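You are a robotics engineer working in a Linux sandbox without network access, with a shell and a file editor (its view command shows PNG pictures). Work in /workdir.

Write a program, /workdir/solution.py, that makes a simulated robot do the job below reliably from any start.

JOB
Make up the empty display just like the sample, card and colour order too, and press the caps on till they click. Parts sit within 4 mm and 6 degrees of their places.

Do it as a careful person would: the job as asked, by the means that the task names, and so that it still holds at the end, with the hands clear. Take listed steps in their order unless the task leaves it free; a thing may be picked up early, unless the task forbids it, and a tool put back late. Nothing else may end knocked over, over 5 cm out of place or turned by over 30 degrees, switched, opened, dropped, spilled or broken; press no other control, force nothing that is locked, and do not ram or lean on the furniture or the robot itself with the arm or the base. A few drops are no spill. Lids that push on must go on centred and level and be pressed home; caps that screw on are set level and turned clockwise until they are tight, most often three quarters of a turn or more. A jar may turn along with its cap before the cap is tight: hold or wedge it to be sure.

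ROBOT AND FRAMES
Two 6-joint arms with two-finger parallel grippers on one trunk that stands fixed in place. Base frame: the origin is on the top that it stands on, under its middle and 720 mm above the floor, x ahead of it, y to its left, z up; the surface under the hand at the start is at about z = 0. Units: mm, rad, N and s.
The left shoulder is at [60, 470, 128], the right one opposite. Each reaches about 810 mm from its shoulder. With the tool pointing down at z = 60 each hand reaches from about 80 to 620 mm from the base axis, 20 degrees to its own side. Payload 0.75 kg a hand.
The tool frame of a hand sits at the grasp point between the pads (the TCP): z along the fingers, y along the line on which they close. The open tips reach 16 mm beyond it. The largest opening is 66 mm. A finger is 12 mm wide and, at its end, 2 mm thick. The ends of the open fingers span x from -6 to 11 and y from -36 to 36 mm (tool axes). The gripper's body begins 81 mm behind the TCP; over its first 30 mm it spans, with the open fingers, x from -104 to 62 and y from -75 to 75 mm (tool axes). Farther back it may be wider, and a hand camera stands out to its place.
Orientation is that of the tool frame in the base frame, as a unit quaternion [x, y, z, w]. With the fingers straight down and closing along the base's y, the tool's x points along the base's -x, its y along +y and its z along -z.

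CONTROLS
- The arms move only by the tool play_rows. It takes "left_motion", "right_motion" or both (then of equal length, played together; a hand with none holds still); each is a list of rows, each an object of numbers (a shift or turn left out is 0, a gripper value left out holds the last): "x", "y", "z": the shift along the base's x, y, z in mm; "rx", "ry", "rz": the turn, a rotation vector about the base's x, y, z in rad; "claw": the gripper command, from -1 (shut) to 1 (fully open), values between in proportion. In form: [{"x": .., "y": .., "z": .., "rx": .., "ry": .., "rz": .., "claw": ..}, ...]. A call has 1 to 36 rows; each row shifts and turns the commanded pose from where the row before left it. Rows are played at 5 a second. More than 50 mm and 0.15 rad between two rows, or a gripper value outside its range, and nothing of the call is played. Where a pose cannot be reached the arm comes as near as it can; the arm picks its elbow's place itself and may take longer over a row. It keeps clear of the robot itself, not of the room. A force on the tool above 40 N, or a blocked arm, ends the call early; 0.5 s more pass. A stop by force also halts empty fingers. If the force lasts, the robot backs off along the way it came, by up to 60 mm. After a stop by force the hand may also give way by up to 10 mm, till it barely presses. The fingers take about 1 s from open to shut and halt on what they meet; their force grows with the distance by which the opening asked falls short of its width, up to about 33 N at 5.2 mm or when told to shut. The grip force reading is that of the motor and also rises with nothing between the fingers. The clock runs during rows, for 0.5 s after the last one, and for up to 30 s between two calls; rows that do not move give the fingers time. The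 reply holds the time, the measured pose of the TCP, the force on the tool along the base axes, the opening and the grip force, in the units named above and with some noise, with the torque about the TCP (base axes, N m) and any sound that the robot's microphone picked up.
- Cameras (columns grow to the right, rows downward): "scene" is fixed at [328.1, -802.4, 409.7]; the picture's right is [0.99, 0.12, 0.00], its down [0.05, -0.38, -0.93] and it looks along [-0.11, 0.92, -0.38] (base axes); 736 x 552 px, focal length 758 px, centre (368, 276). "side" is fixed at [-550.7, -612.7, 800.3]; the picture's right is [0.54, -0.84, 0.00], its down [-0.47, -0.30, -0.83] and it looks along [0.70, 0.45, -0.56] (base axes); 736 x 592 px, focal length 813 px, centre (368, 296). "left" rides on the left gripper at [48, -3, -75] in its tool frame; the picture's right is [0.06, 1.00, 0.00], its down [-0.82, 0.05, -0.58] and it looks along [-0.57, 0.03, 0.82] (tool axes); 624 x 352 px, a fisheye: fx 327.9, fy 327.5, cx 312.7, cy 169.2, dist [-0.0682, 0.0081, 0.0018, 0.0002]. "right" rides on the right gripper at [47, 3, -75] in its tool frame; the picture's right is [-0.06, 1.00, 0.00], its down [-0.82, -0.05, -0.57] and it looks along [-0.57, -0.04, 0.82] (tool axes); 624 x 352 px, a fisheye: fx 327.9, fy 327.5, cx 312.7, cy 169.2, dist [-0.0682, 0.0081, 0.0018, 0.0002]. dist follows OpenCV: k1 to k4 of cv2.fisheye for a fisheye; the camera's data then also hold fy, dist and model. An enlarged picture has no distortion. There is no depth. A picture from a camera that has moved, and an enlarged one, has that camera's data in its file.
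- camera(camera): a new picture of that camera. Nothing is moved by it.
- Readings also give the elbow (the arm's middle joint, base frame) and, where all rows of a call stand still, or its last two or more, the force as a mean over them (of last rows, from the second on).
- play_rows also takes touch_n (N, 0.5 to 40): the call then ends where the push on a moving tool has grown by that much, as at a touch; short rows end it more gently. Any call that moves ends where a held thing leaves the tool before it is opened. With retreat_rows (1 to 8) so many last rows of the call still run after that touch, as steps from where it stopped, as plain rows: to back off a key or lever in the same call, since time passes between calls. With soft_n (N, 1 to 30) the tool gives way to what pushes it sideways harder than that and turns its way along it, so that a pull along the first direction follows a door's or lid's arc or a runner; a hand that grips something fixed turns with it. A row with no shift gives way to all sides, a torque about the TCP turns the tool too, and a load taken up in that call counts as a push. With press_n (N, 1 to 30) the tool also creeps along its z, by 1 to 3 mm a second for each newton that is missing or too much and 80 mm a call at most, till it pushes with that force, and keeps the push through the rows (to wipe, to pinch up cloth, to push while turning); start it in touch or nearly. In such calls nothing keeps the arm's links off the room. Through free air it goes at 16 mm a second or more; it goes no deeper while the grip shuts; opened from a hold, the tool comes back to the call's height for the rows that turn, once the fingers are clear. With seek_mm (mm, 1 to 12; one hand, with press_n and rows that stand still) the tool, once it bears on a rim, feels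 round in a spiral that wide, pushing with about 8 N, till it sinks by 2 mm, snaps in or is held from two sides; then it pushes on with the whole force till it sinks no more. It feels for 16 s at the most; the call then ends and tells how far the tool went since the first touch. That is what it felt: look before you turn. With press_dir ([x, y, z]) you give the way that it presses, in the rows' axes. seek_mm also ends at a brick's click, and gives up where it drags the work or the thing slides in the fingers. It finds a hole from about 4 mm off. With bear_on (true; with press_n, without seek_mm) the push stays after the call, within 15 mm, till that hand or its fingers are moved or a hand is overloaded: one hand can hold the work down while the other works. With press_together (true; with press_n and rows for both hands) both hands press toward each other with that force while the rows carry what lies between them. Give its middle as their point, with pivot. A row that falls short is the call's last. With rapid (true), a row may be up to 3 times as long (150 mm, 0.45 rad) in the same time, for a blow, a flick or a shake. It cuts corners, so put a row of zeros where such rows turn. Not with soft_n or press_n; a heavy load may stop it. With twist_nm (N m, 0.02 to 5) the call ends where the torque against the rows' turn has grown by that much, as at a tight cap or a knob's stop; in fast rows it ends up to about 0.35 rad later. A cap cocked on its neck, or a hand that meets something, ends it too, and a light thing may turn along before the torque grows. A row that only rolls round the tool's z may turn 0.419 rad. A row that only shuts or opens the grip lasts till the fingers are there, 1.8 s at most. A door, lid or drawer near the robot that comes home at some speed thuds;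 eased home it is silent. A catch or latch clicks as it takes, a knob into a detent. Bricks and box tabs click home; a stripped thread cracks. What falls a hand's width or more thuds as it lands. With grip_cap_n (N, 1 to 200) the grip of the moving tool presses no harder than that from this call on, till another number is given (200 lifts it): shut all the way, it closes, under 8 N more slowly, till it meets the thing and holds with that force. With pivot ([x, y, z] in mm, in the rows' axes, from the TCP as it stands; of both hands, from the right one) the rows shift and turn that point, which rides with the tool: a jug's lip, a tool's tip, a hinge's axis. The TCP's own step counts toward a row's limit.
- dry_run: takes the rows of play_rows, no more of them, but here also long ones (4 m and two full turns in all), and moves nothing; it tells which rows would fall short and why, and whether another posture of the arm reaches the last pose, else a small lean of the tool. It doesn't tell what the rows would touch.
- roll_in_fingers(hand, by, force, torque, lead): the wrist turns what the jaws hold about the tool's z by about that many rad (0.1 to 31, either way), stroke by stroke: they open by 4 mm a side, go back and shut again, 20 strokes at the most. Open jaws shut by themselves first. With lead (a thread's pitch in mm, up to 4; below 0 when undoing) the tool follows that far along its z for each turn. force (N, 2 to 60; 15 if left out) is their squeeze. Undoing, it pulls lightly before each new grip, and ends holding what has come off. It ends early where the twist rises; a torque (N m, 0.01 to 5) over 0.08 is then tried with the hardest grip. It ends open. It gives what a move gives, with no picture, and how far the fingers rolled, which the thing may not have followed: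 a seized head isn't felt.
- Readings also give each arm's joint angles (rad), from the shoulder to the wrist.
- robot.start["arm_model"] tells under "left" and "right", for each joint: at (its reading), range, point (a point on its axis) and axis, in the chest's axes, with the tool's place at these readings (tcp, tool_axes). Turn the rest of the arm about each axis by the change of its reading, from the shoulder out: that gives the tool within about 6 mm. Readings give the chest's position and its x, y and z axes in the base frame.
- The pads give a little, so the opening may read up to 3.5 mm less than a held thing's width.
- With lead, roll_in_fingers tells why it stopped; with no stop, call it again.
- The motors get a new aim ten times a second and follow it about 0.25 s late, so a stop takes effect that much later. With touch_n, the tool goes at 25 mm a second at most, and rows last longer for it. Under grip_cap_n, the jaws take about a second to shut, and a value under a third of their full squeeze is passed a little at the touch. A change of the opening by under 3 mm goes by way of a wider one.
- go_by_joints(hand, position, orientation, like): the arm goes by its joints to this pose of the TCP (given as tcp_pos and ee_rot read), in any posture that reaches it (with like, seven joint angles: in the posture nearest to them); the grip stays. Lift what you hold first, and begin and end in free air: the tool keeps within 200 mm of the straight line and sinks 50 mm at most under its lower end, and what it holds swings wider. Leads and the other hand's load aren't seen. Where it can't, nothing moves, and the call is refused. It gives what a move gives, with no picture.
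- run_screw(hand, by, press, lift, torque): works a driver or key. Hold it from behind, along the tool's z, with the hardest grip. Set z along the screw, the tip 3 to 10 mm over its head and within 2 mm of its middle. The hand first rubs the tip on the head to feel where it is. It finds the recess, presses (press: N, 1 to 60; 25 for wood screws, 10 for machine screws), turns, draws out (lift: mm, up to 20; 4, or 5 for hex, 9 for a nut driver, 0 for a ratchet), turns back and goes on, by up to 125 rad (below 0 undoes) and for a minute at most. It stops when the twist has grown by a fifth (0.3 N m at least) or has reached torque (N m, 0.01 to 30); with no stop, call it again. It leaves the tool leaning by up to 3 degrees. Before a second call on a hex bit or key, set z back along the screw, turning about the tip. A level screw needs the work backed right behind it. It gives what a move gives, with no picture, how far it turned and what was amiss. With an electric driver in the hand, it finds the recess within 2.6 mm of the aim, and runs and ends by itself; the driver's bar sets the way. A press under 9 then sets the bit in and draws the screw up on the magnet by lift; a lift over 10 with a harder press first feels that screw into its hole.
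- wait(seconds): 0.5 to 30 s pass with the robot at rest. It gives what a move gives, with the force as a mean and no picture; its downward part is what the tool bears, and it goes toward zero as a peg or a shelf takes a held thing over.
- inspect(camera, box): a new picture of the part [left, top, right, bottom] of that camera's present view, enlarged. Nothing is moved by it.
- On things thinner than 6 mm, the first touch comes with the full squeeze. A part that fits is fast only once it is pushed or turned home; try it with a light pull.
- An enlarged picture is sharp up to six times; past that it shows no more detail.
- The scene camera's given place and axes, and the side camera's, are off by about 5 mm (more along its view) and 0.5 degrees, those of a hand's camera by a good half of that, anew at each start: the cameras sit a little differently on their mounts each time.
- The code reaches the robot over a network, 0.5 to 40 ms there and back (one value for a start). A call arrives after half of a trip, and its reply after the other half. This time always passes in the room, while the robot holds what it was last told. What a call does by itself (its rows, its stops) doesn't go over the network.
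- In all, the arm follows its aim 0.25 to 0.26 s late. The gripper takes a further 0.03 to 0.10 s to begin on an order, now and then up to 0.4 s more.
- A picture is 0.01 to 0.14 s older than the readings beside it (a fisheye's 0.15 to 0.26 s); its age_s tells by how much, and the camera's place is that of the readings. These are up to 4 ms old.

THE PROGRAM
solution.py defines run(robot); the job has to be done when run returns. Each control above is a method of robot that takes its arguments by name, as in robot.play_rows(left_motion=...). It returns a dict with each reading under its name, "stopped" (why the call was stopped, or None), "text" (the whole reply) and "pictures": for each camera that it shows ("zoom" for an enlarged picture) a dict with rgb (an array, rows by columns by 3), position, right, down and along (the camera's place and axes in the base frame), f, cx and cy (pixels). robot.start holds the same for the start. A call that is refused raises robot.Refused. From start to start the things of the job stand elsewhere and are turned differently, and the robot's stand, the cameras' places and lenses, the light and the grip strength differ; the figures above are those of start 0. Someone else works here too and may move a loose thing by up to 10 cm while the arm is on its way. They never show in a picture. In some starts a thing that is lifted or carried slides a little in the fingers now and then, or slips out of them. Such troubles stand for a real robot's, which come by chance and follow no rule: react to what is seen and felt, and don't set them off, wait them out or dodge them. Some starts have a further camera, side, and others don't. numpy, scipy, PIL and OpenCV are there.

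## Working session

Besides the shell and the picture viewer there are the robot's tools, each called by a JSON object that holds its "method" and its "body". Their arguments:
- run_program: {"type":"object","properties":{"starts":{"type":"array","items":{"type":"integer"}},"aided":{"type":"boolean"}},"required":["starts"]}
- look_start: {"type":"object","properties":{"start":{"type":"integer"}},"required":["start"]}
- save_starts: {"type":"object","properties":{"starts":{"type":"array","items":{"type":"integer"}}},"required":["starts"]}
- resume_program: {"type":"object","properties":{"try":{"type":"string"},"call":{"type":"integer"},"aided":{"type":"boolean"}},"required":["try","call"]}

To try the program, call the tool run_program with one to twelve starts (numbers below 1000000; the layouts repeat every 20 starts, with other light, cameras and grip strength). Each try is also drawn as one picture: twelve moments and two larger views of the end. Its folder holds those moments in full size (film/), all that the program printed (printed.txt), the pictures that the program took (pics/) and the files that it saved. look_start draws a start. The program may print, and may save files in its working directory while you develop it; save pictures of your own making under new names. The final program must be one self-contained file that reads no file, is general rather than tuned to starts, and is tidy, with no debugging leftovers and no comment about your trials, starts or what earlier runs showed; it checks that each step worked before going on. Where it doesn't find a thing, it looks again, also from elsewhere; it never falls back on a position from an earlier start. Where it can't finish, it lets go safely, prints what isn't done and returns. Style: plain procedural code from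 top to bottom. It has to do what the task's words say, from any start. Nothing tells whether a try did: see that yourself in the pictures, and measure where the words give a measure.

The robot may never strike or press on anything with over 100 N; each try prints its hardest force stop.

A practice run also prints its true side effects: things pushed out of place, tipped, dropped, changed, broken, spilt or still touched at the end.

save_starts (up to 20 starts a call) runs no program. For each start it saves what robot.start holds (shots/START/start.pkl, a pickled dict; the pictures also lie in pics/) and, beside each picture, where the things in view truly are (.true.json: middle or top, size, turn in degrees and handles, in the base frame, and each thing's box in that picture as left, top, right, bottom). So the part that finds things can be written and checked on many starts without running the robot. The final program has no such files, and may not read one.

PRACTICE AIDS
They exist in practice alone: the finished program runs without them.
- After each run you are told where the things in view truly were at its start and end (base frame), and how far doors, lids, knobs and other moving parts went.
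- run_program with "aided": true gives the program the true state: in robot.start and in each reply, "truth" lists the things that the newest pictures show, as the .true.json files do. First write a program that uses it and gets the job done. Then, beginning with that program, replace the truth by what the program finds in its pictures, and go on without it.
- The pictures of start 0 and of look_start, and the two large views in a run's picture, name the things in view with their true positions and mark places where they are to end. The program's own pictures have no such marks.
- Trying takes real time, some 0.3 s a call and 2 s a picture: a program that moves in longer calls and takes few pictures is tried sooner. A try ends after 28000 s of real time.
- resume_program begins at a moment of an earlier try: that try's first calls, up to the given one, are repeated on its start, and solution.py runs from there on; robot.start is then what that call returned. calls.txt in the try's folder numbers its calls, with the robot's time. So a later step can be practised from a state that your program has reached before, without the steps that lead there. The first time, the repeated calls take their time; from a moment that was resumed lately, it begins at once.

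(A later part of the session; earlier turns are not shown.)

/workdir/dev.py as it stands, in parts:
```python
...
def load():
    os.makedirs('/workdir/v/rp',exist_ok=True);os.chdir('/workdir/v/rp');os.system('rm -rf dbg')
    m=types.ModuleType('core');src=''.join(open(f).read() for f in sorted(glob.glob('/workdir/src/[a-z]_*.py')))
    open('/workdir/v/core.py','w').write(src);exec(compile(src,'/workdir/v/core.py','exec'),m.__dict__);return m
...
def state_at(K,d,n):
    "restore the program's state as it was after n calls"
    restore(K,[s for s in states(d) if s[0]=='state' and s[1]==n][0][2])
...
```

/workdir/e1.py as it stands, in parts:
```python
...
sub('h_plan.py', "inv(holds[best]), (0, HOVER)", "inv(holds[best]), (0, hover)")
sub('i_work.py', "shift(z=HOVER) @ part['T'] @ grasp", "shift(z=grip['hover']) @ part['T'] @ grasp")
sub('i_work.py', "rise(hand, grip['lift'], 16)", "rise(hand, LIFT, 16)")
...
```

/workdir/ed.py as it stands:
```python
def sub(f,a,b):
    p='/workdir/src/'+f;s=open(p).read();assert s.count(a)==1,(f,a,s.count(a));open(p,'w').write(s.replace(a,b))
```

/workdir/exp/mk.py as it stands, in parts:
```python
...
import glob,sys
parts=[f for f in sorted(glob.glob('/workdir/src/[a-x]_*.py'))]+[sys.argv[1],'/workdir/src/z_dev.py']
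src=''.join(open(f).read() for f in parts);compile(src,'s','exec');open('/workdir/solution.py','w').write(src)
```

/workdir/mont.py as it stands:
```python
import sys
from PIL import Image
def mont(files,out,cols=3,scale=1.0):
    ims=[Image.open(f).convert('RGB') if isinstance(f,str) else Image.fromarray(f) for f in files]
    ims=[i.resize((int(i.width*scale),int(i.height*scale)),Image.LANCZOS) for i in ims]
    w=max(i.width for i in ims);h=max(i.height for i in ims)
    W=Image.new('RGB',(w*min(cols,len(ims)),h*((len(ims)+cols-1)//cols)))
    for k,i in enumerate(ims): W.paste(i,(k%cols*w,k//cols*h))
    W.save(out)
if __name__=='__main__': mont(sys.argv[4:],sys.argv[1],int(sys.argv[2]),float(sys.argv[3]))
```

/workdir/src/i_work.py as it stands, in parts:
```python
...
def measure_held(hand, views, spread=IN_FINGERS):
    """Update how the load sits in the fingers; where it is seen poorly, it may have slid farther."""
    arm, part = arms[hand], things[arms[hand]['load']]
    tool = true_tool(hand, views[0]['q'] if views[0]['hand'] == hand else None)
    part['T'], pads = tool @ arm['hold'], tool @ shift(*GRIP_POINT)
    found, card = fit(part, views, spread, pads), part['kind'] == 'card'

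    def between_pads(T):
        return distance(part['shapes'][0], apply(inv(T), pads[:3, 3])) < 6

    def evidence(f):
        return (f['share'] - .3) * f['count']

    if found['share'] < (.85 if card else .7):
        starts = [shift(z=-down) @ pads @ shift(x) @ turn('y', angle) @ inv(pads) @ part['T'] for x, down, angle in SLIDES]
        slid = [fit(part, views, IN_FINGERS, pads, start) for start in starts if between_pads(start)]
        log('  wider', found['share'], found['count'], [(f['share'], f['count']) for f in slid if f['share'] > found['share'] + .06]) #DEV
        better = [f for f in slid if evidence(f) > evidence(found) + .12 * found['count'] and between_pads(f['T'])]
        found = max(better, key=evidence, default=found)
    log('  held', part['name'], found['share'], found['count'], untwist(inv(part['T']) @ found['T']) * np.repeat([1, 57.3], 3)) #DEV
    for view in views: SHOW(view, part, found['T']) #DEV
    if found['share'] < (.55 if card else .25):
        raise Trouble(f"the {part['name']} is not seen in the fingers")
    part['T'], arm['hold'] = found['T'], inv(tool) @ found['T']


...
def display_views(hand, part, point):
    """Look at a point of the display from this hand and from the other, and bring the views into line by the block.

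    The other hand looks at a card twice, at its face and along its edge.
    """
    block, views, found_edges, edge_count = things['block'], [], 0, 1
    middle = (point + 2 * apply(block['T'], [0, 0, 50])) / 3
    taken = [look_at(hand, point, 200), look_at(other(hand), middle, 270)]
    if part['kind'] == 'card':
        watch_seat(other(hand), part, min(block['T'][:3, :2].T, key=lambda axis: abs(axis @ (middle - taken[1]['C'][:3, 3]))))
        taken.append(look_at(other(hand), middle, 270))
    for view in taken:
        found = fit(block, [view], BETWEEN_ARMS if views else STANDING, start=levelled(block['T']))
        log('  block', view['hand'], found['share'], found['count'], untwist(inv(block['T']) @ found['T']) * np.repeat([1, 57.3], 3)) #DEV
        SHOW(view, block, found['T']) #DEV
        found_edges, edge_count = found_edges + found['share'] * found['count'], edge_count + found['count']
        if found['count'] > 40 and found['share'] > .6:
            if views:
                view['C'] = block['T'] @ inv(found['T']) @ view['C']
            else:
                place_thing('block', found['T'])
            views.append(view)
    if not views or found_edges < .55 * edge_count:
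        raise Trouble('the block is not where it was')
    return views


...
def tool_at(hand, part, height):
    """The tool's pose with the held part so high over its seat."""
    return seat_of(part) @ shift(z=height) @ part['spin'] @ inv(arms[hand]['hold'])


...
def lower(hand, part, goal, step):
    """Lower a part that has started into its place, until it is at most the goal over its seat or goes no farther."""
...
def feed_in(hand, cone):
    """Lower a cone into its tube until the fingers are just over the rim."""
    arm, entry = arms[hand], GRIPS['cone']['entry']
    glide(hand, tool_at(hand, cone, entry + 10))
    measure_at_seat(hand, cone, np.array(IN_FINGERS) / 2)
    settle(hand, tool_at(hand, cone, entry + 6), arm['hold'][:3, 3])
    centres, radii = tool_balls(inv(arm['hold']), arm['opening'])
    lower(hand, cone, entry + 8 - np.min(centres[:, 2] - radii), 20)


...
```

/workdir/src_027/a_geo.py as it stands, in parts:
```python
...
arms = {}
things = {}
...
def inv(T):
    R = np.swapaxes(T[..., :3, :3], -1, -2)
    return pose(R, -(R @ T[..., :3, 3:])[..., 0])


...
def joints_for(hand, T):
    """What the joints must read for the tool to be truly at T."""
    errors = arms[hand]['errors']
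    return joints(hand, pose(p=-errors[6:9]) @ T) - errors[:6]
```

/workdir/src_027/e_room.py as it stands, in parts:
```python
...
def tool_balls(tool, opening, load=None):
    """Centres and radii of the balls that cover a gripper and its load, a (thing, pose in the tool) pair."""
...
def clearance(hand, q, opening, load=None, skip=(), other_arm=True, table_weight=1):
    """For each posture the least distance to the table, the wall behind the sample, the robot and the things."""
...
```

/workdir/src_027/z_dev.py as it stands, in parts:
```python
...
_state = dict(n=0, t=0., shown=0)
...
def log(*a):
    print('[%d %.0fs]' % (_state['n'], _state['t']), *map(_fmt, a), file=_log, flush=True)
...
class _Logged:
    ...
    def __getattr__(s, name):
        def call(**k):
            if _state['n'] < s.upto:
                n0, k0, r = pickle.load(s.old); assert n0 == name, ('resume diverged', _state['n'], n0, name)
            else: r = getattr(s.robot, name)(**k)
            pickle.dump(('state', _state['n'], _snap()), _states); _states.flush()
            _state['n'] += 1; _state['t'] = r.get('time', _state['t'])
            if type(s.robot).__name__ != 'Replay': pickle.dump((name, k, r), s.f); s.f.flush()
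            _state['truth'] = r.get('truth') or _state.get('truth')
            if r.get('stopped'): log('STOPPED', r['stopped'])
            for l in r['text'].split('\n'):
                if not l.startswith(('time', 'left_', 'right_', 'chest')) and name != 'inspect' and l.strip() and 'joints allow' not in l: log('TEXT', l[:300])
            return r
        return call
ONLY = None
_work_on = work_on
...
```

```bash
cd /workdir && python3 mont.py v/m.png 6 0.42 runs/027_start30100/dbg/0{487,497,505,561}*card.jpg runs/027_start36106/dbg/0{471,491,506,526,531,554}*card.jpg; sed -n '/PLAN card/,$p' runs/027_start30100/log.txt | grep -E "watch|block" | head -24 | cut -c1-100
```

```text
[457 715s] watch right 1.79 [180.  38. 225.] 300.00
[473 758s] watch left 1.98 [105.  25.  90.] 300.00
[476 762s] watch left 2.08 [ 30.  25. 270.] 300.00
[478 767s]   block right 0.68 57 [-0.15  0.72 -0.07  0.01 -0.02  0.02]
[478 767s]   block left 0.91 448 [ 4.47  2.86  3.25  0.51 -0.6  -0.06]
[478 767s]   block left 0.91 246 [ 3.77 -0.39  0.36 -0.   -0.11 -0.27]
[485 776s] watch left 2.05 [105.  25.  90.] 300.00
[487 782s]   block right 0.45 91 [-1.06 -0.14 -0.02  0.01 -0.   -0.27]
[487 782s]   block left 0.90 194 [ 3.89 -0.16  0.35  0.03 -0.1  -0.26]
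[487 782s]   block left 0.91 415 [-0.07  2.79  3.14  0.44 -0.41  0.08]
[495 790s] watch left 2.08 [ 30.  25. 270.] 300.00
[497 796s]   block right 0.61 110 [-3.67  0.32 -1.01 -0.01  0.1   0.08]
[497 796s]   block left 0.88 364 [ 3.46  2.7   4.14  0.49 -0.49 -0.01]
[497 796s]   block left 0.89 179 [ 3.51  0.03  1.09 -0.03 -0.16 -0.04]
[503 803s] watch left 2.14 [105.  38.  90.] 380.00
[505 808s]   block right 0.47 90 [-1.95 -0.44 -0.09 -0.    0.01 -0.02]
[505 808s]   block left 0.89 167 [ 3.35 -0.07  1.09  0.01 -0.07 -0.03]
[505 808s]   block left 0.86 408 [ 0.34  2.51  2.8   0.47 -0.32  0.02]
[544 899s]   fit block 0.86 670 [-1.92  0.76  0.41  0.1   0.1   0.39]
[546 910s] watch left 2.16 [105.  25. 180.] 470.00
[549 913s] watch left 2.23 [ 30.  25. 270.] 300.00
[551 921s]   block right 0.79 80 [-1.73 -0.77 -0.17 -0.12 -0.02 -0.24]
[551 921s]   block left 0.89 551 [ 5.74  1.69  1.85  0.21 -0.6  -0.21]
[551 921s]   block left 0.91 243 [ 4.07  0.34  0.93  0.06 -0.3  -0.11]
```

View /workdir/v/m.png

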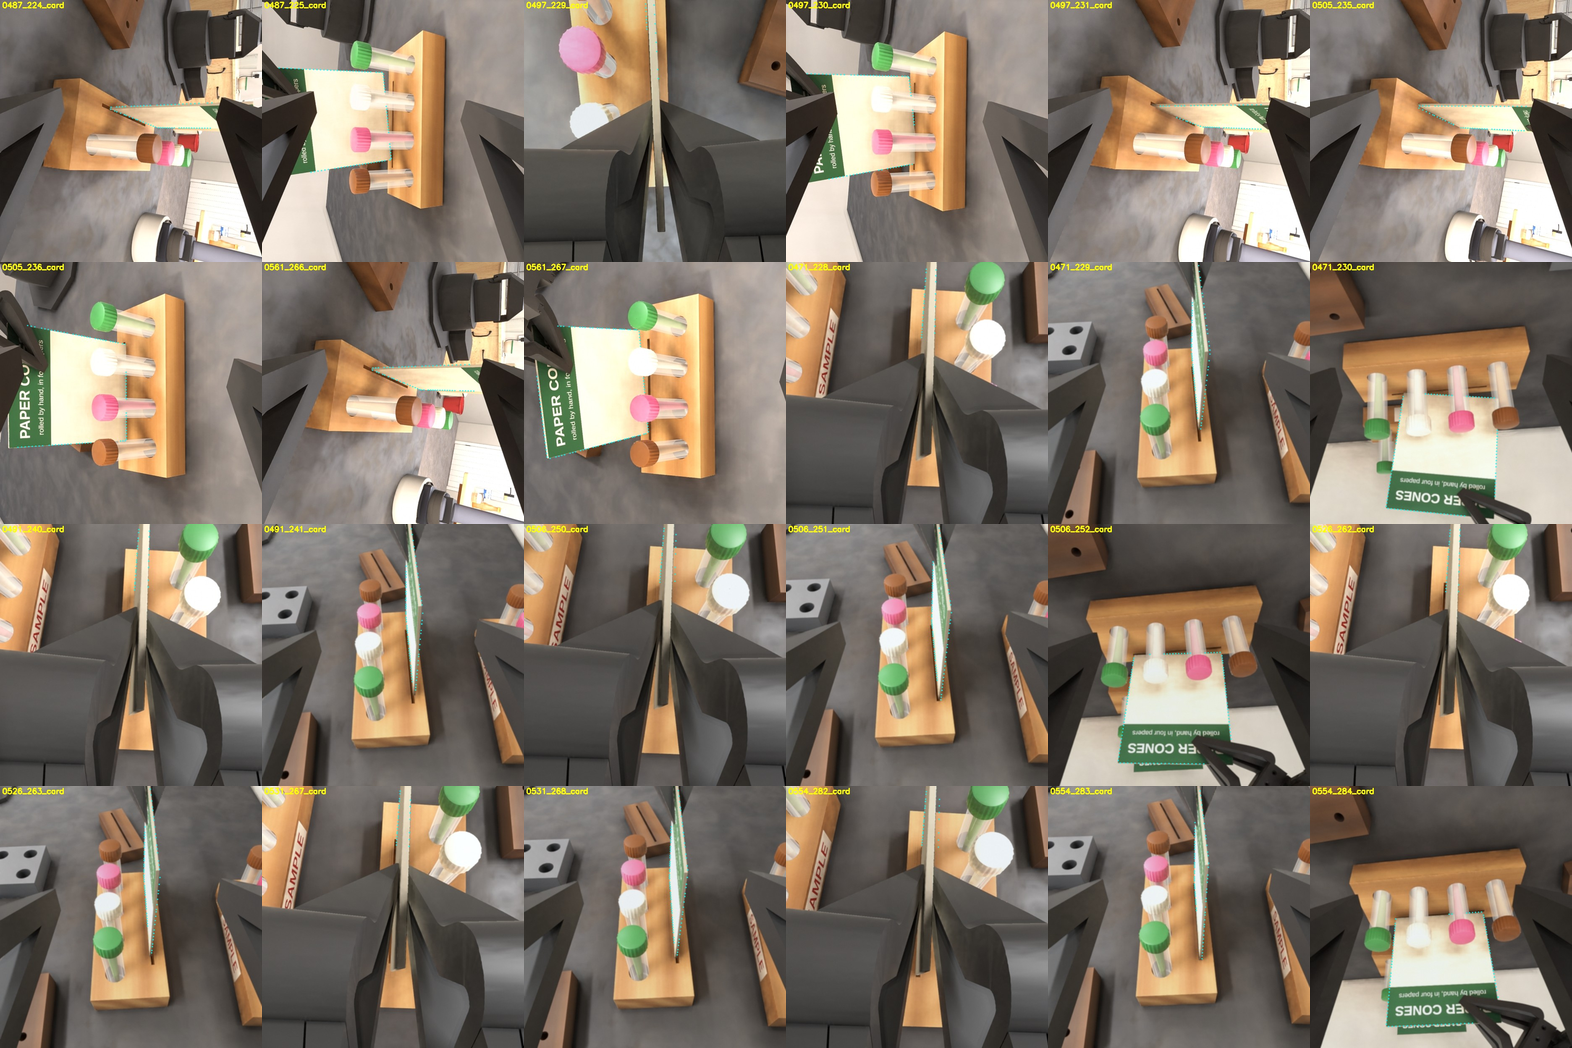

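```bash
cd /workdir && sed -n '/PLAN card/,$p' runs/027_start36106/log.txt | grep -E "watch| block" | sed -n 6,32p | cut -c1-100; python3 mont.py v/m.png 3 0.7 runs/027_start36106/dbg/0{491,526}*block.jpg
```

```text
[458 778s] watch right 2.29 [180.  38. 180.] 380.00
[461 783s] watch right 1.72 [270.  50.   0.] 300.00
[463 788s]   block left 1.00 14 [ 0.01 -0.78 -0.02  0.01 -0.01  0.02]
[463 788s]   block right 0.76 512 [-0.47  0.45 -0.4  -0.02  0.04  0.04]
[463 788s]   block right 0.94 303 [-0.15  0.13  1.27 -0.03 -0.13  0.11]
[469 794s] watch right 1.91 [180.  25. 180.] 380.00
[471 799s]   block left 0.82 78 [ 0.87 -0.91 -0.59  0.02 -0.02 -0.02]
[471 799s]   block right 0.91 255 [-1.24  1.09  2.74 -0.05 -0.04  0.2 ]
[471 799s]   block right 0.78 508 [-0.11  1.28  0.37 -0.02 -0.04 -0.06]
[479 810s] watch right 1.70 [270.  50.   0.] 300.00
[481 815s]   block left 0.78 78 [ 0.34  0.56  0.04 -0.01 -0.03  0.02]
[481 815s]   block right 0.79 461 [-0.52  0.55 -0.48 -0.06  0.01 -0.08]
[481 815s]   block right 0.90 254 [-1.55  0.54  2.22 -0.02 -0.01  0.09]
[489 822s] watch right 2.10 [180.  50. 225.] 380.00
[491 826s]   block left 0.83 76 [ 0.02 -0.19  0.32 -0.    0.   -0.04]
[491 826s]   block right 0.90 244 [-1.27  0.66  2.11 -0.05 -0.06  0.16]
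[491 826s]   block right 0.56 448 [-0.74  0.48  1.47 -0.05 -0.04  0.02]
[499 835s] watch right 1.65 [270.  50.   0.] 300.00
[501 838s]   block left 0.75 77 [-0.14  0.01 -0.03  0.01  0.01  0.05]
[501 838s]   block right 0.52 425 [-0.48  0.27 -0.06 -0.08 -0.04  0.  ]
[501 838s]   block right 0.90 248 [-1.63  0.64  2.36 -0.05 -0.02  0.12]
[504 841s] watch right 1.94 [180.  38. 180.] 300.00
[506 846s]   block left 0.82 71 [-0.12 -0.25  0.03  0.   -0.01 -0.03]
[506 846s]   block right 0.89 244 [-1.32  0.83  2.   -0.05 -0.05  0.18]
[506 846s]   block right 0.62 367 [-0.61  1.09  0.53  0.01 -0.03  0.01]
[514 854s] watch right 1.69 [270.  50.   0.] 300.00
[516 860s]   block left 0.83 76 [ 0.32 -0.06  0.14 -0.01  0.   -0.03]
```

View /workdir/v/m.png

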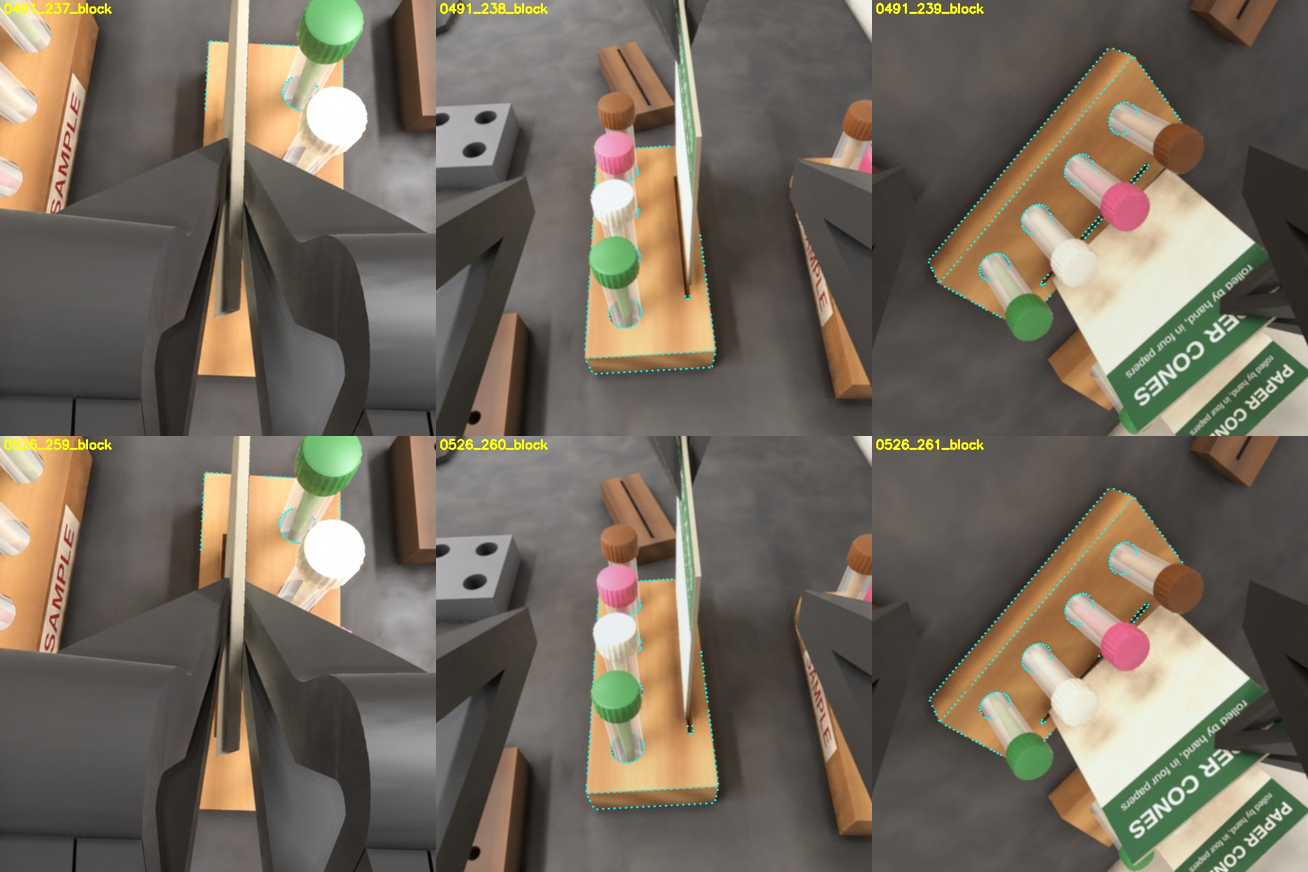

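```bash
cd /workdir && export OMP_NUM_THREADS=1 OPENBLAS_NUM_THREADS=1 && cat > e_now.py <<'EOF'
from ed import sub
sub('i_work.py', """        better = [f for f in slid if evidence(f) > evidence(found) + .12 * found['count'] and between_pads(f['T'])]
        found = max(better, key=evidence, default=found)
""", """        found = max([found] + [f for f in slid if between_pads(f['T'])], key=merit)
""")
sub('i_work.py', """    def evidence(f):
        return (f['share'] - .3) * f['count']
""", """    def merit(f):
        slide = np.linalg.norm(f['T'][:3, 3] - found['T'][:3, 3])
        return (f['share'] - .3) * f['count'] / max(found['count'], 1) - min(.12, slide * (.005 if card else .03))
""")
sub('i_work.py', "if found['count'] > 40 and found['share'] > .6:", "if found['count'] > 40 and found['share'] > (.42 if found['count'] > 250 else .6):")
sub('i_work.py', "found_edges < .55 * edge_count", "found_edges < .48 * edge_count")
EOF
python3 e_now.py && python3 build.py && cat > t36.py <<'EOF'
import glob,re,sys,numpy as np
rows=[];B=[]
for f in sorted(sum([glob.glob(f'runs/{r}_start*/log.txt') for r in sys.argv[1:]],[])):
    last=None;n=0
    for l in open(f):
        m=re.search(r'going in \[(.*)\]',l)
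        if m: last=np.array(m[1].split(),float)
        m=re.search(r'SITS \w+ cone \[(.*)\] (\S+)',l)
        if m: rows.append([*last,*np.array(m[1].split(),float),float(m[2])])
        m=re.search(r'  block (left|right) (\S+) (\d+)',l)
        if m: B.append((float(m[2]),int(m[3])))
R=np.array(rows);B=np.array(B);P=[10,50,75,90,97,100]
print(len(R),'tip offset at release',np.percentile(np.hypot(R[:,0],R[:,1]),P).round(1),'height',np.percentile(R[:,2],P).round(1),'tilt',np.percentile(np.hypot(R[:,3],R[:,4]),P).round(1))
print('seen middle offset',np.percentile(np.hypot(R[:,6],R[:,7]),P).round(1),'tilt',np.percentile(R[:,9],P).round(1))
print('corr',np.corrcoef(np.hypot(R[:,0],R[:,1]),np.hypot(R[:,6],R[:,7]))[0,1])
print('block share big',np.percentile(B[B[:,1]>250,0],[0,.2,1,5,25,50]))
EOF
python3 t36.py 025 026 027; grep -E "going in|SITS.*cone|held.*cone|settle" runs/026_start29147/log.txt | grep -B7 -E "SITS (pink|green) cone" | cut -c1-110
```

```text
1826 lines
144 tip offset at release [0.3 0.6 0.9 1.3 1.7 4.7] height [29.1 31.5 32.9 34.6 76.1 77. ] tilt [0.1 0.2 0.2 0.3 0.4 1.6]
seen middle offset [0.4 1.  1.3 1.7 2.  2.2] tilt [0.2 0.5 0.7 1.  1.3 1.5]
corr 0.21828225123659217
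block share big [0.51    0.56878 0.73    0.84    0.94    0.98   ]
[285 438s]   held pink cone 0.98 86 [-0.01 -0.02  0.05  0.    0.06 -0.  ]
[286 439s] settle right 1 [-0.46  0.88 -0.78] [ 0.12  0.2  -0.24]
[286 439s] going in [ 0.81 -0.57 95.22 -0.02 -0.23 -0.24]
[287 441s] going in [-0.63 -0.45 76.33  0.04  0.11  0.12]
[288 442s] going in [-0.01  0.23 55.24 -0.03 -0.04 -0.03]
[289 444s] going in [ 0.61  1.27 34.46  0.02 -0.1   0.37]
[290 445s] going in [ 0.46  1.58 30.67  0.39 -0.09  0.13]
[296 451s] SITS pink cone [ 0.96  1.86 -0.24] 1.21
--
[347 532s]   held green cone 0.98 90 [-0.   -0.09 -0.16 -0.09  0.03  0.  ]
[349 535s] settle right 2 [ 0.63 -0.33 -0.24] [-0.1  -0.2  -0.14]
[349 535s] going in [-0.71  0.11 95.76  0.03  0.22 -0.14]
[350 536s] going in [-0.42 -0.31 74.14  0.05  0.03 -0.04]
[351 538s] going in [ 0.71  0.77 53.6  -0.07  0.03  0.2 ]
[352 539s] going in [ 0.68  0.5  33.47 -0.17  0.06  0.28]
[353 540s] going in [-0.13  1.15 30.34  0.24 -0.26 -0.09]
[359 546s] SITS green cone [ 0.64  1.94 -0.12] 1.20
```

```bash
cd /workdir && python3 - <<'EOF'
import json,glob
f=sorted(glob.glob('shots/*/pics/*scene*.true.json'))[0];t=json.load(open(f));t=t if isinstance(t,list) else list(t.values())[0]
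print([x for x in t if 'cone' in x['name']][:1],[x for x in t if 'tube' in x['name']][:1])
EOF
cat > e_now.py <<'EOF'
from ed import sub
sub('z_dev.py', """            if r.get('stopped'): log""", """            _tubes = [np.array(t['centre']) for t in r.get('truth') or [] if t['name'] == 'clear tube']
            for t in r.get('truth') or []:
                if t['name'].endswith(' cone') and _tubes:
                    o = min((np.array(t['centre']) - c for c in _tubes), key=lambda o: np.hypot(*o[:2]))
                    if np.hypot(*o[:2]) < 8 and o[2] < 45 and abs(o - _state.get(t['name'], 99)).max() > .35:
                        _state[t['name']] = o; log('TRUECONE', t['name'], o, np.hypot(*o[:2]), t.get('size'))
            if r.get('stopped'): log""")
sub('z_dev.py', "ONLY = None", "ONLY = ('tube', 'cone', 'cap')")
sub('i_work.py', """    centres, radii = tool_balls(inv(arm['hold']), arm['opening'])
    lower(hand, cone, entry + 8 - np.min(centres[:, 2] - radii), 20)
""", """    heights = np.arange(entry - 14, 10, -1.)
    q = joints_for(hand, tool_at(hand, cone, heights))
    free = np.minimum(*(clearance(hand, q, arm['opening'] + more, other_arm=False) for more in (0, 12))) > 5
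    lower(hand, cone, heights[np.cumprod(free[1:]).sum()], 20)
""")
EOF
python3 e_now.py && python3 build.py; cat > t37.py <<'EOF'
from dev import *
import re
K=load()
for d in sys.argv[1:]:
    L=open(f'/workdir/runs/{d}/log.txt').read().splitlines()
    for i,l in enumerate(L):
        if re.search(r'SITS \w+ cone',l):
            last=[x for x in L[:i] if 'going in' in x][-1];n=int(last[1:].split()[0])
            state_at(K,d,n-1);hand=[h for h in K.HANDS if K.arms[h]['load']][0];cone=K.things[K.arms[hand]['load']];arm=K.arms[hand]
            heights=np.arange(90-14,10,-1.);q=K.joints_for(hand,K.tool_at(hand,cone,heights))
            free=np.minimum(*(K.clearance(hand,q,arm['opening']+m,other_arm=False) for m in(0,12)))>5
            print(d,last[-42:],'new goal',heights[np.cumprod(free[1:]).sum()])
EOF
python3 t37.py 027_start31101 027_start30100
```

```text
1834 lines
027_start31101 g in [-0.14 -0.3  32.56 -0.18 -0.04  0.14] new goal 29.0
027_start31101 g in [ 0.35 -0.46 53.2  -0.02 -0.1   0.1 ] new goal 31.0
027_start31101 g in [ 0.27  0.32 76.48  0.09 -0.11  0.1 ] new goal 26.0
027_start31101 g in [ 0.89 -1.34 76.53 -0.1  -0.09  0.33] new goal 31.0
027_start30100 g in [ 0.38  0.54 33.31  0.08  0.17  0.01] new goal 29.0
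027_start30100 g in [ 0.81 -1.05 30.57 -0.25  0.02  0.24] new goal 27.0
027_start30100 g in [ 0.22  0.23 31.32  0.17  0.06  0.06] new goal 28.0
027_start30100 g in [-0.06 -0.2  32.54 -0.32  0.04  0.31] new goal 29.0Traceback (most recent call last):
  File "<stdin>", line 3, in <module>
TypeError: 'float' object is not iterable
```

{"method": "run_program", "body": {"starts": [29147,30100,31101,20114], "aided": true}}

```text
start 29147: the program ran to its end; ended at 761 s after 473 calls; force stops 0; side effects: none; picture: runs/028_start29147/film.png
truly, at the start (base frame, mm): display block middle [237.0, -13.0, 17.0], turned 178.0 degrees; header card middle [434.0, 231.0, 79.0], turned -114.0 degrees; clear tube middle [188.0, 146.0, 52.0], turned -93.0 degrees; brown cone middle [435.0, -161.0, 48.0], turned -93.0 degrees; clear tube middle [185.0, 96.0, 52.0], turned -93.0 degrees; pink cone middle [385.0, -158.0, 48.0], turned -93.0 degrees; clear tube middle [238.0, 144.0, 52.0], turned -93.0 degrees; white cone middle [432.0, -211.0, 48.0], turned -93.0 degrees; clear tube middle [235.0, 94.0, 52.0], turned -93.0 degrees; green cone middle [382.0, -208.0, 48.0], turned -93.0 degrees; brown cap middle [403.0, 58.0, 8.0], turned -14.0 degrees; pink cap middle [213.0, -100.0, 8.0], turned -65.0 degrees; white cap middle [244.0, -253.0, 8.0], turned 135.0 degrees; green cap middle [347.0, 114.0, 8.0], turned 127.0 degrees; tube rack middle [212.0, 120.0, 15.0], turned -93.0 degrees; card holder middle [432.0, 232.0, 12.0], turned -114.0 degrees
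truly, at the end (base frame, mm): display block middle [236.0, -12.0, 17.0], turned 177.0 degrees; header card middle [434.0, 231.0, 79.0], turned -114.0 degrees; clear tube middle [306.0, 1.0, 55.0], turned -86.0 degrees; brown cone middle [305.0, 0.0, 54.0], turned 44.0 degrees; clear tube middle [260.0, 3.0, 55.0], turned -58.0 degrees; pink cone middle [259.0, 1.0, 54.0], turned 52.0 degrees; clear tube middle [215.0, 6.0, 55.0], turned 170.0 degrees; white cone middle [214.0, 4.0, 54.0], turned 82.0 degrees; clear tube middle [169.0, 8.0, 55.0], turned -97.0 degrees; green cone middle [168.0, 6.0, 54.0], turned 66.0 degrees; brown cap middle [306.0, 1.0, 97.0], turned 27.0 degrees; pink cap middle [260.0, 3.0, 97.0], turned -66.0 degrees; white cap middle [215.0, 6.0, 97.0], turned -65.0 degrees; green cap middle [169.0, 8.0, 97.0], turned 144.0 degrees; card holder middle [432.0, 232.0, 12.0], turned -114.0 degrees
Not in place: card.

start 30100: the program ran to its end; ended at 864 s after 525 calls; force stops 0; side effects: none; picture: runs/028_start30100/film.png
truly, at the start (base frame, mm): display block middle [231.0, -107.0, 17.0], turned -160.0 degrees; header card middle [496.0, 111.0, 79.0], turned -75.0 degrees; clear tube middle [255.0, 204.0, 52.0], turned -68.0 degrees; brown cone middle [347.0, -237.0, 48.0], turned -88.0 degrees; clear tube middle [274.0, 158.0, 52.0], turned -68.0 degrees; pink cone middle [297.0, -239.0, 48.0], turned -88.0 degrees; clear tube middle [302.0, 223.0, 52.0], turned -68.0 degrees; white cone middle [349.0, -287.0, 48.0], turned -88.0 degrees; clear tube middle [320.0, 176.0, 52.0], turned -68.0 degrees; green cone middle [299.0, -289.0, 48.0], turned -88.0 degrees; brown cap middle [444.0, -262.0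, 8.0], turned -12.0 degrees; pink cap middle [397.0, 29.0, 8.0], turned 20.0 degrees; white cap middle [401.0, -157.0, 8.0], turned 87.0 degrees; green cap middle [135.0, -215.0, 8.0], turned 154.0 degrees; card holder middle [494.0, 110.0, 12.0], turned -75.0 degrees; tube rack middle [288.0, 190.0, 15.0], turned -68.0 degrees
truly, at the end (base frame, mm): display block middle [231.0, -108.0, 17.0], turned -160.0 degrees; header card middle [496.0, 111.0, 79.0], turned -75.0 degrees; clear tube middle [290.0, -70.0, 55.0], turned 143.0 degrees; brown cone middle [288.0, -70.0, 54.0], turned 171.0 degrees; clear tube middle [247.0, -86.0, 55.0], turned 135.0 degrees; pink cone middle [246.0, -86.0, 54.0], turned 146.0 degrees; clear tube middle [204.0, -101.0, 55.0], turned 118.0 degrees; white cone middle [204.0, -101.0, 54.0], turned 177.0 degrees; clear tube middle [160.0, -117.0, 55.0], turned 107.0 degrees; green cone middle [159.0, -118.0, 54.0], turned 178.0 degrees; brown cap middle [290.0, -70.0, 97.0], turned 59.0 degrees; pink cap middle [247.0, -86.0, 97.0], turned 28.0 degrees; white cap middle [204.0, -101.0, 97.0], turned 112.0 degrees; green cap middle [160.0, -117.0, 97.0], turned -76.0 degrees; cone rack middle [321.0, -264.0, 14.0], turned -88.0 degrees; tube rack middle [287.0, 192.0, 15.0], turned -67.0 degrees
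Looking again: the white cone does not sit in its place.
Not in place: card.

start 31101: the program ran to its end; ended at 787 s after 465 calls; force stops 0; side effects: none; picture: runs/028_start31101/film.png
truly, at the start (base frame, mm): display block middle [117.0, 238.0, 17.0], turned 47.0 degrees; header card middle [469.0, 159.0, 79.0], turned -86.0 degrees; clear tube middle [265.0, 313.0, 52.0], turned -94.0 degrees; brown cone middle [426.0, -166.0, 48.0], turned -96.0 degrees; clear tube middle [261.0, 263.0, 52.0], turned -94.0 degrees; pink cone middle [377.0, -161.0, 48.0], turned -96.0 degrees; clear tube middle [315.0, 309.0, 52.0], turned -94.0 degrees; white cone middle [421.0, -216.0, 48.0], turned -96.0 degrees; clear tube middle [311.0, 259.0, 52.0], turned -94.0 degrees; green cone middle [372.0, -211.0, 48.0], turned -96.0 degrees; brown cap middle [337.0, 113.0, 8.0], turned 105.0 degrees; pink cap middle [349.0, 178.0, 8.0], turned -85.0 degrees; white cap middle [285.0, -268.0, 8.0], turned 10.0 degrees; green cap middle [382.0, 64.0, 8.0], turned 91.0 degrees; cone rack middle [399.0, -189.0, 14.0], turned -96.0 degrees; tube rack middle [288.0, 286.0, 15.0], turned -94.0 degrees
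truly, at the end (base frame, mm): display block middle [117.0, 238.0, 17.0], turned 48.0 degrees; header card middle [469.0, 159.0, 79.0], turned -86.0 degrees; clear tube middle [144.0, 244.0, 55.0], turned -5.0 degrees; brown cone middle [82.0, 177.0, 54.0], turned 38.0 degrees; clear tube middle [82.0, 177.0, 55.0], turned -111.0 degrees; pink cone middle [114.0, 211.0, 54.0], turned -40.0 degrees; clear tube middle [175.0, 279.0, 55.0], turned -138.0 degrees; white cone middle [143.0, 244.0, 54.0], turned -164.0 degrees; clear tube middle [113.0, 210.0, 55.0], turned -133.0 degrees; green cone middle [176.0, 280.0, 54.0], turned -2.0 degrees; brown cap middle [82.0, 177.0, 97.0], turned 69.0 degrees; pink cap middle [113.0, 210.0, 97.0], turned -115.0 degrees; white cap middle [144.0, 244.0, 97.0], turned 155.0 degrees; green cap middle [175.0, 279.0, 97.0], turned -156.0 degrees; tube rack middle [284.0, 289.0, 15.0], turned -95.0 degrees
Not in place: card.

start 20114: the program ran to its end; ended at 755 s after 464 calls; force stops 0; side effects: none; picture: runs/028_start20114/film.png
truly, at the start (base frame, mm): display block middle [178.0, 68.0, 17.0], turned -82.0 degrees; header card middle [488.0, 288.0, 79.0], turned -71.0 degrees; clear tube middle [336.0, 207.0, 52.0], turned -84.0 degrees; brown cone middle [428.0, -148.0, 48.0], turned -91.0 degrees; clear tube middle [341.0, 158.0, 52.0], turned -84.0 degrees; pink cone middle [378.0, -147.0, 48.0], turned -91.0 degrees; clear tube middle [386.0, 212.0, 52.0], turned -84.0 degrees; white cone middle [427.0, -198.0, 48.0], turned -91.0 degrees; clear tube middle [391.0, 162.0, 52.0], turned -84.0 degrees; green cone middle [377.0, -197.0, 48.0], turned -91.0 degrees; brown cap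 middle [490.0, -67.0, 8.0], turned -116.0 degrees; pink cap middle [270.0, -247.0, 8.0], turned 142.0 degrees; white cap middle [462.0, 157.0, 8.0], turned 50.0 degrees; green cap middle [82.0, -53.0, 8.0], turned 112.0 degrees; cone rack middle [403.0, -173.0, 14.0], turned -91.0 degrees; tube rack middle [363.0, 185.0, 15.0], turned -84.0 degrees
truly, at the end (base frame, mm): display block middle [178.0, 68.0, 17.0], turned -82.0 degrees; header card middle [488.0, 288.0, 79.0], turned -71.0 degrees; clear tube middle [152.0, 134.0, 55.0], turned -83.0 degrees; brown cone middle [152.0, 135.0, 54.0], turned -154.0 degrees; clear tube middle [158.0, 89.0, 55.0], turned -80.0 degrees; pink cone middle [158.0, 91.0, 54.0], turned -179.0 degrees; clear tube middle [164.0, 44.0, 55.0], turned -111.0 degrees; white cone middle [164.0, 45.0, 54.0], turned 152.0 degrees; clear tube middle [171.0, -3.0, 55.0], turned -146.0 degrees; green cone middle [172.0, 0.0, 54.0], turned 141.0 degrees; brown cap middle [152.0, 134.0, 97.0], turned -22.0 degrees; pink cap middle [158.0, 89.0, 97.0], turned 19.0 degrees; white cap middle [164.0, 44.0, 97.0], turned 158.0 degrees; green cap middle [171.0, -3.0, 97.0], turned 165.0 degrees; card holder middle [486.0, 287.0, 12.0], turned -71.0 degrees
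Not in place: card.
```

```bash
cd /workdir && for s in 29147 20114; do echo == $s; grep -E "TRUECONE|going in|SITS .*(cone|cap)|TROUBLE" runs/028_start$s/log.txt | awk '/going in/{g=$0;next} {if(g&&/TRUECONE/&&$0~/ -1\.|-0\.|-1 /)print g; g=""; print}' | cut -c1-100 | sed -n '2,45p'; done; grep -B12 -A12 TROUBLE runs/028_start30100/log.txt | cut -c1-110
```

```text
== 29147
[226 368s] going in [-0.85 -0.15 35.7  -0.08  0.05  0.09]
[227 369s] TRUECONE brown cone [-1. -1. 29.] 1.41 (12.00 12.00 84.00)
[227 369s] going in [-0.25 -0.34 30.4  -0.06 -0.01 -0.27]
[228 370s] TRUECONE brown cone [-1. -1. -1.] 1.41 (12.00 12.00 84.00)
[233 375s] SITS brown cone [0.48 1.42 0.65] 0.75
[255 412s] TRUECONE pink cone [-1. -2. 35.] 2.24 (12.00 12.00 84.00)
[255 412s] going in [ 0.64  0.36 37.03 -0.02 -0.13 -0.16]
[256 413s] TRUECONE pink cone [-1. -1. 28.] 1.41 (12.00 12.00 84.00)
[256 413s] going in [ 0.69  0.18 29.81 -0.03 -0.15 -0.05]
[257 415s] TRUECONE pink cone [-1. -1. -1.] 1.41 (12.00 12.00 84.00)
[262 419s] SITS pink cone [ 0.85  1.16 -0.44] 0.67
[284 458s] TRUECONE white cone [-1. -2. 37.] 2.24 (12.00 12.00 84.00)
[285 459s] TRUECONE white cone [-1. -2. 26.] 2.24 (12.00 12.00 84.00)
[285 459s] going in [ 0.05  0.37 27.9  -0.08 -0.01 -0.02]
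[286 460s] TRUECONE white cone [-1. -2. -1.] 2.24 (12.00 12.00 84.00)
[291 465s] SITS white cone [0.65 1.68 1.03] 0.65
[315 504s] going in [ 0.38  0.34 56.76 -0.03 -0.06  0.08]
[316 505s] TRUECONE green cone [-1. -1. 35.] 1.41 (12.00 12.00 84.00)
[317 506s] TRUECONE green cone [-1. -2. 29.] 2.24 (12.00 12.00 84.00)
[317 506s] going in [ 0.61  0.17 29.57 -0.05 -0.12  0.26]
[318 508s] TRUECONE green cone [-1. -2. -1.] 2.24 (12.00 12.00 84.00)
[323 512s] SITS green cone [ 0.52  1.27 -0.65] 0.82
[349 558s] TRUECONE brown cone [ 0. -2. -1.] 2.00 (12.00 12.00 84.00)
[349 558s] going in [ 0.8   1.24  1.16  1.06 -0.11  0.2 ]
[350 560s] TRUECONE brown cone [-1. -1. -1.] 1.41 (12.00 12.00 84.00)
[351 561s] TRUECONE brown cone [-1. -2. -1.] 2.24 (12.00 12.00 84.00)
[352 562s] TRUECONE brown cone [-1. -1. -1.] 1.41 (12.00 12.00 84.00)
[357 567s] SITS brown cap [ 0.19 -0.66  0.11] 0.48
[386 616s] going in [ 0.4   1.94  2.09  0.17 -0.13  0.08]
[389 620s] TRUECONE pink cone [-1. -2. -1.] 2.24 (12.00 12.00 84.00)
[394 625s] SITS pink cap [0.37 0.1  0.35] 0.10
[423 678s] TRUECONE white cone [ 0. -2. -1.] 2.00 (12.00 12.00 84.00)
[423 678s] going in [ 0.48  0.13  2.73  0.99 -0.04  0.09]
[424 679s] TRUECONE white cone [-1. -2. -1.] 2.24 (12.00 12.00 84.00)
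[425 680s] TRUECONE white cone [ 0. -2. -1.] 2.00 (12.00 12.00 84.00)
[425 680s] going in [ 1.09  0.29  0.82  0.55 -0.03  0.24]
[427 682s] TRUECONE white cone [-1. -2. -1.] 2.24 (12.00 12.00 84.00)
[432 687s] SITS white cap [-0.67 -0.84  0.31] 0.20
[456 732s] going in [-0.65  0.63  5.47  0.46 -0.   -0.1 ]
[457 733s] TRUECONE green cone [-1. -1. -1.] 1.41 (12.00 12.00 84.00)
[457 733s] going in [ 0.68 -0.23  1.91 -0.01 -0.07  0.06]
[458 735s] TRUECONE green cone [-1. -2. -1.] 2.24 (12.00 12.00 84.00)
[465 742s] SITS green cap [-0.09 -0.01 -0.16] 0.32
== 20114
[228 383s] TRUECONE brown cone [ 1.  1. 27.] 1.41 (12.00 12.00 84.00)
[228 383s] going in [-0.18 -0.05 28.17 -0.22 -0.08 -0.05]
[229 384s] TRUECONE brown cone [ 0.  1. -1.] 1.00 (12.00 12.00 84.00)
[234 389s] SITS brown cone [-0.56 -0.2   0.33] 0.15
[261 428s] TRUECONE pink cone [ 0.  1. 33.] 1.00 (12.00 12.00 84.00)
[262 429s] TRUECONE pink cone [ 0.  0. 27.] 0.00 (12.00 12.00 84.00)
[262 429s] going in [ 0.1   0.02 28.63  0.15 -0.13  0.39]
[263 430s] TRUECONE pink cone [ 0.  1. -1.] 1.00 (12.00 12.00 84.00)
[268 435s] SITS pink cone [-1.1  -0.15  0.6 ] 0.48
[290 471s] TRUECONE white cone [ 1.  1. 33.] 1.41 (12.00 12.00 84.00)
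[291 472s] TRUECONE white cone [ 0.  1. 31.] 1.00 (12.00 12.00 84.00)
[293 474s] TRUECONE white cone [ 0.  1. 27.] 1.00 (12.00 12.00 84.00)
[293 474s] going in [ 0.06 -0.57 27.36 -0.07 -0.28  0.04]
[294 476s] TRUECONE white cone [ 0.  1. -1.] 1.00 (12.00 12.00 84.00)
[299 480s] SITS white cone [-0.81 -0.17  0.19] 0.21
[323 525s] TRUECONE green cone [ 1.  1. 36.] 1.41 (12.00 12.00 84.00)
[324 526s] TRUECONE green cone [ 1.  2. 30.] 2.24 (12.00 12.00 84.00)
[324 526s] going in [-1.16  0.33 31.38  0.02  0.12 -0.03]
[325 527s] TRUECONE green cone [ 1.  2. -1.] 2.24 (12.00 12.00 84.00)
[330 532s] SITS green cone [-1.65  0.47  0.22] 0.57
[354 585s] going in [-0.86  0.28  1.75  0.2   0.74  0.2 ]
[356 588s] TRUECONE brown cone [ 0.  0. -1.] 0.00 (12.00 12.00 84.00)
[357 589s] TRUECONE brown cone [ 0.  1. -1.] 1.00 (12.00 12.00 84.00)
[362 593s] SITS brown cap [ 0.03 -1.05 -0.15] 0.14
[384 629s] going in [ 0.4  -0.26  1.04  0.27 -0.64  0.02]
[385 630s] TRUECONE pink cone [ 0.  2. -1.] 2.00 (12.00 12.00 84.00)
[386 631s] TRUECONE pink cone [ 1.  2. -1.] 2.24 (12.00 12.00 84.00)
[387 632s] TRUECONE pink cone [ 0.  2. -1.] 2.00 (12.00 12.00 84.00)
[392 637s] SITS pink cap [-0.45 -0.09  0.31] 0.27
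[419 687s] going in [ 0.32 -0.31  3.24 -0.1  -0.93  0.07]
[420 688s] TRUECONE white cone [-1.  1. -1.] 1.41 (12.00 12.00 84.00)
[420 688s] going in [-0.95 -0.03  0.54 -0.22  0.14  0.02]
[422 691s] TRUECONE white cone [ 0.  1. -1.] 1.00 (12.00 12.00 84.00)
[427 695s] SITS white cap [-1.18 -1.01 -0.12] 0.48
[451 734s] going in [-0.3  -0.25  2.38 -0.18  0.55  0.13]
[454 738s] TRUECONE green cone [ 1.  3. -1.] 3.16 (12.00 12.00 84.00)
[459 742s] SITS green cap [ 0.25 -0.15  0.33] 0.20
[292 482s] settle right 1 [0.7  0.45 0.46] [ 0.17  0.02 -0.23]
[292 482s] going in [-0.52  0.66 96.45 -0.04  0.17 -0.23]
[293 483s] going in [-0.15  0.16 76.58  0.06  0.1   0.18]
[294 485s] going in [-0.26  0.8  56.94  0.2   0.06  0.3 ]
[295 486s] TRUECONE white cone [ 0.  0. 35.] 0.00 (12.00 12.00 84.00)
[295 486s] going in [-0.69 -0.25 37.24 -0.04  0.13 -0.11]
[296 488s] TRUECONE white cone [ 0. -2. 27.] 2.00 (12.00 12.00 84.00)
[296 488s] going in [ 0.53 -0.57 29.39 -0.03  0.05 -0.19]
[297 489s] TRUECONE white cone [ 0. -1. -1.] 1.00 (12.00 12.00 84.00)
[302 494s]   block right 0.89 403 [ 0.19 -0.22  0.27  0.1  -0.    0.02]
[302 494s]   block left 0.72 376 [ 2.95 -0.29  0.35 -0.21 -0.11  0.03]
[302 494s]   fit white cone 0.20 76 [-0.25 -0.66 -0.47  1.14 -0.4  -0.  ]
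[302 494s] TROUBLE the white cone does not sit in its place
[340 569s]   fit block 0.88 907 [ 1.1  -0.1   1.64 -0.25 -0.07  0.08]
[340 569s]   fit cone rack 0.82 340 [-1.11  0.36  0.02  0.    0.01  0.41]
[340 569s]   fit holder 0.82 254 [ 1.11  0.32  0.12  0.02 -0.01 -0.09]
[340 569s]   fit tube rack 0.88 686 [ 1.2   1.16  0.1  -0.   -0.07  0.44]
[340 569s]   fit brown cap 0.91 111 [-0.16  1.34 -0.07 -0.03  0.11 -0.  ]
[340 569s]   fit pink cap 0.92 115 [ 0.12  0.14 -0.33 -0.17  0.01 -0.  ]
[340 569s]   fit white cap 0.90 127 [ 0.    1.33  0.03  0.02 -0.03 -0.  ]
[340 569s]   fit green cap 0.93 128 [ 0.23  0.77  0.14 -0.03  0.18 -0.  ]
[340 569s] watch right 4.22 [270.  50. 225.] 300.00
[343 577s]   fit block 0.98 563 [ 0.02 -1.53 -1.57  0.09  0.09  0.09]
[343 577s]   fit white cone 0.90 63 [ 0.54 -0.03  0.58  0.08 -0.08 -0.  ]
[343 577s] SITS white cone [ 0.48 -0.08  0.58] 0.11
```

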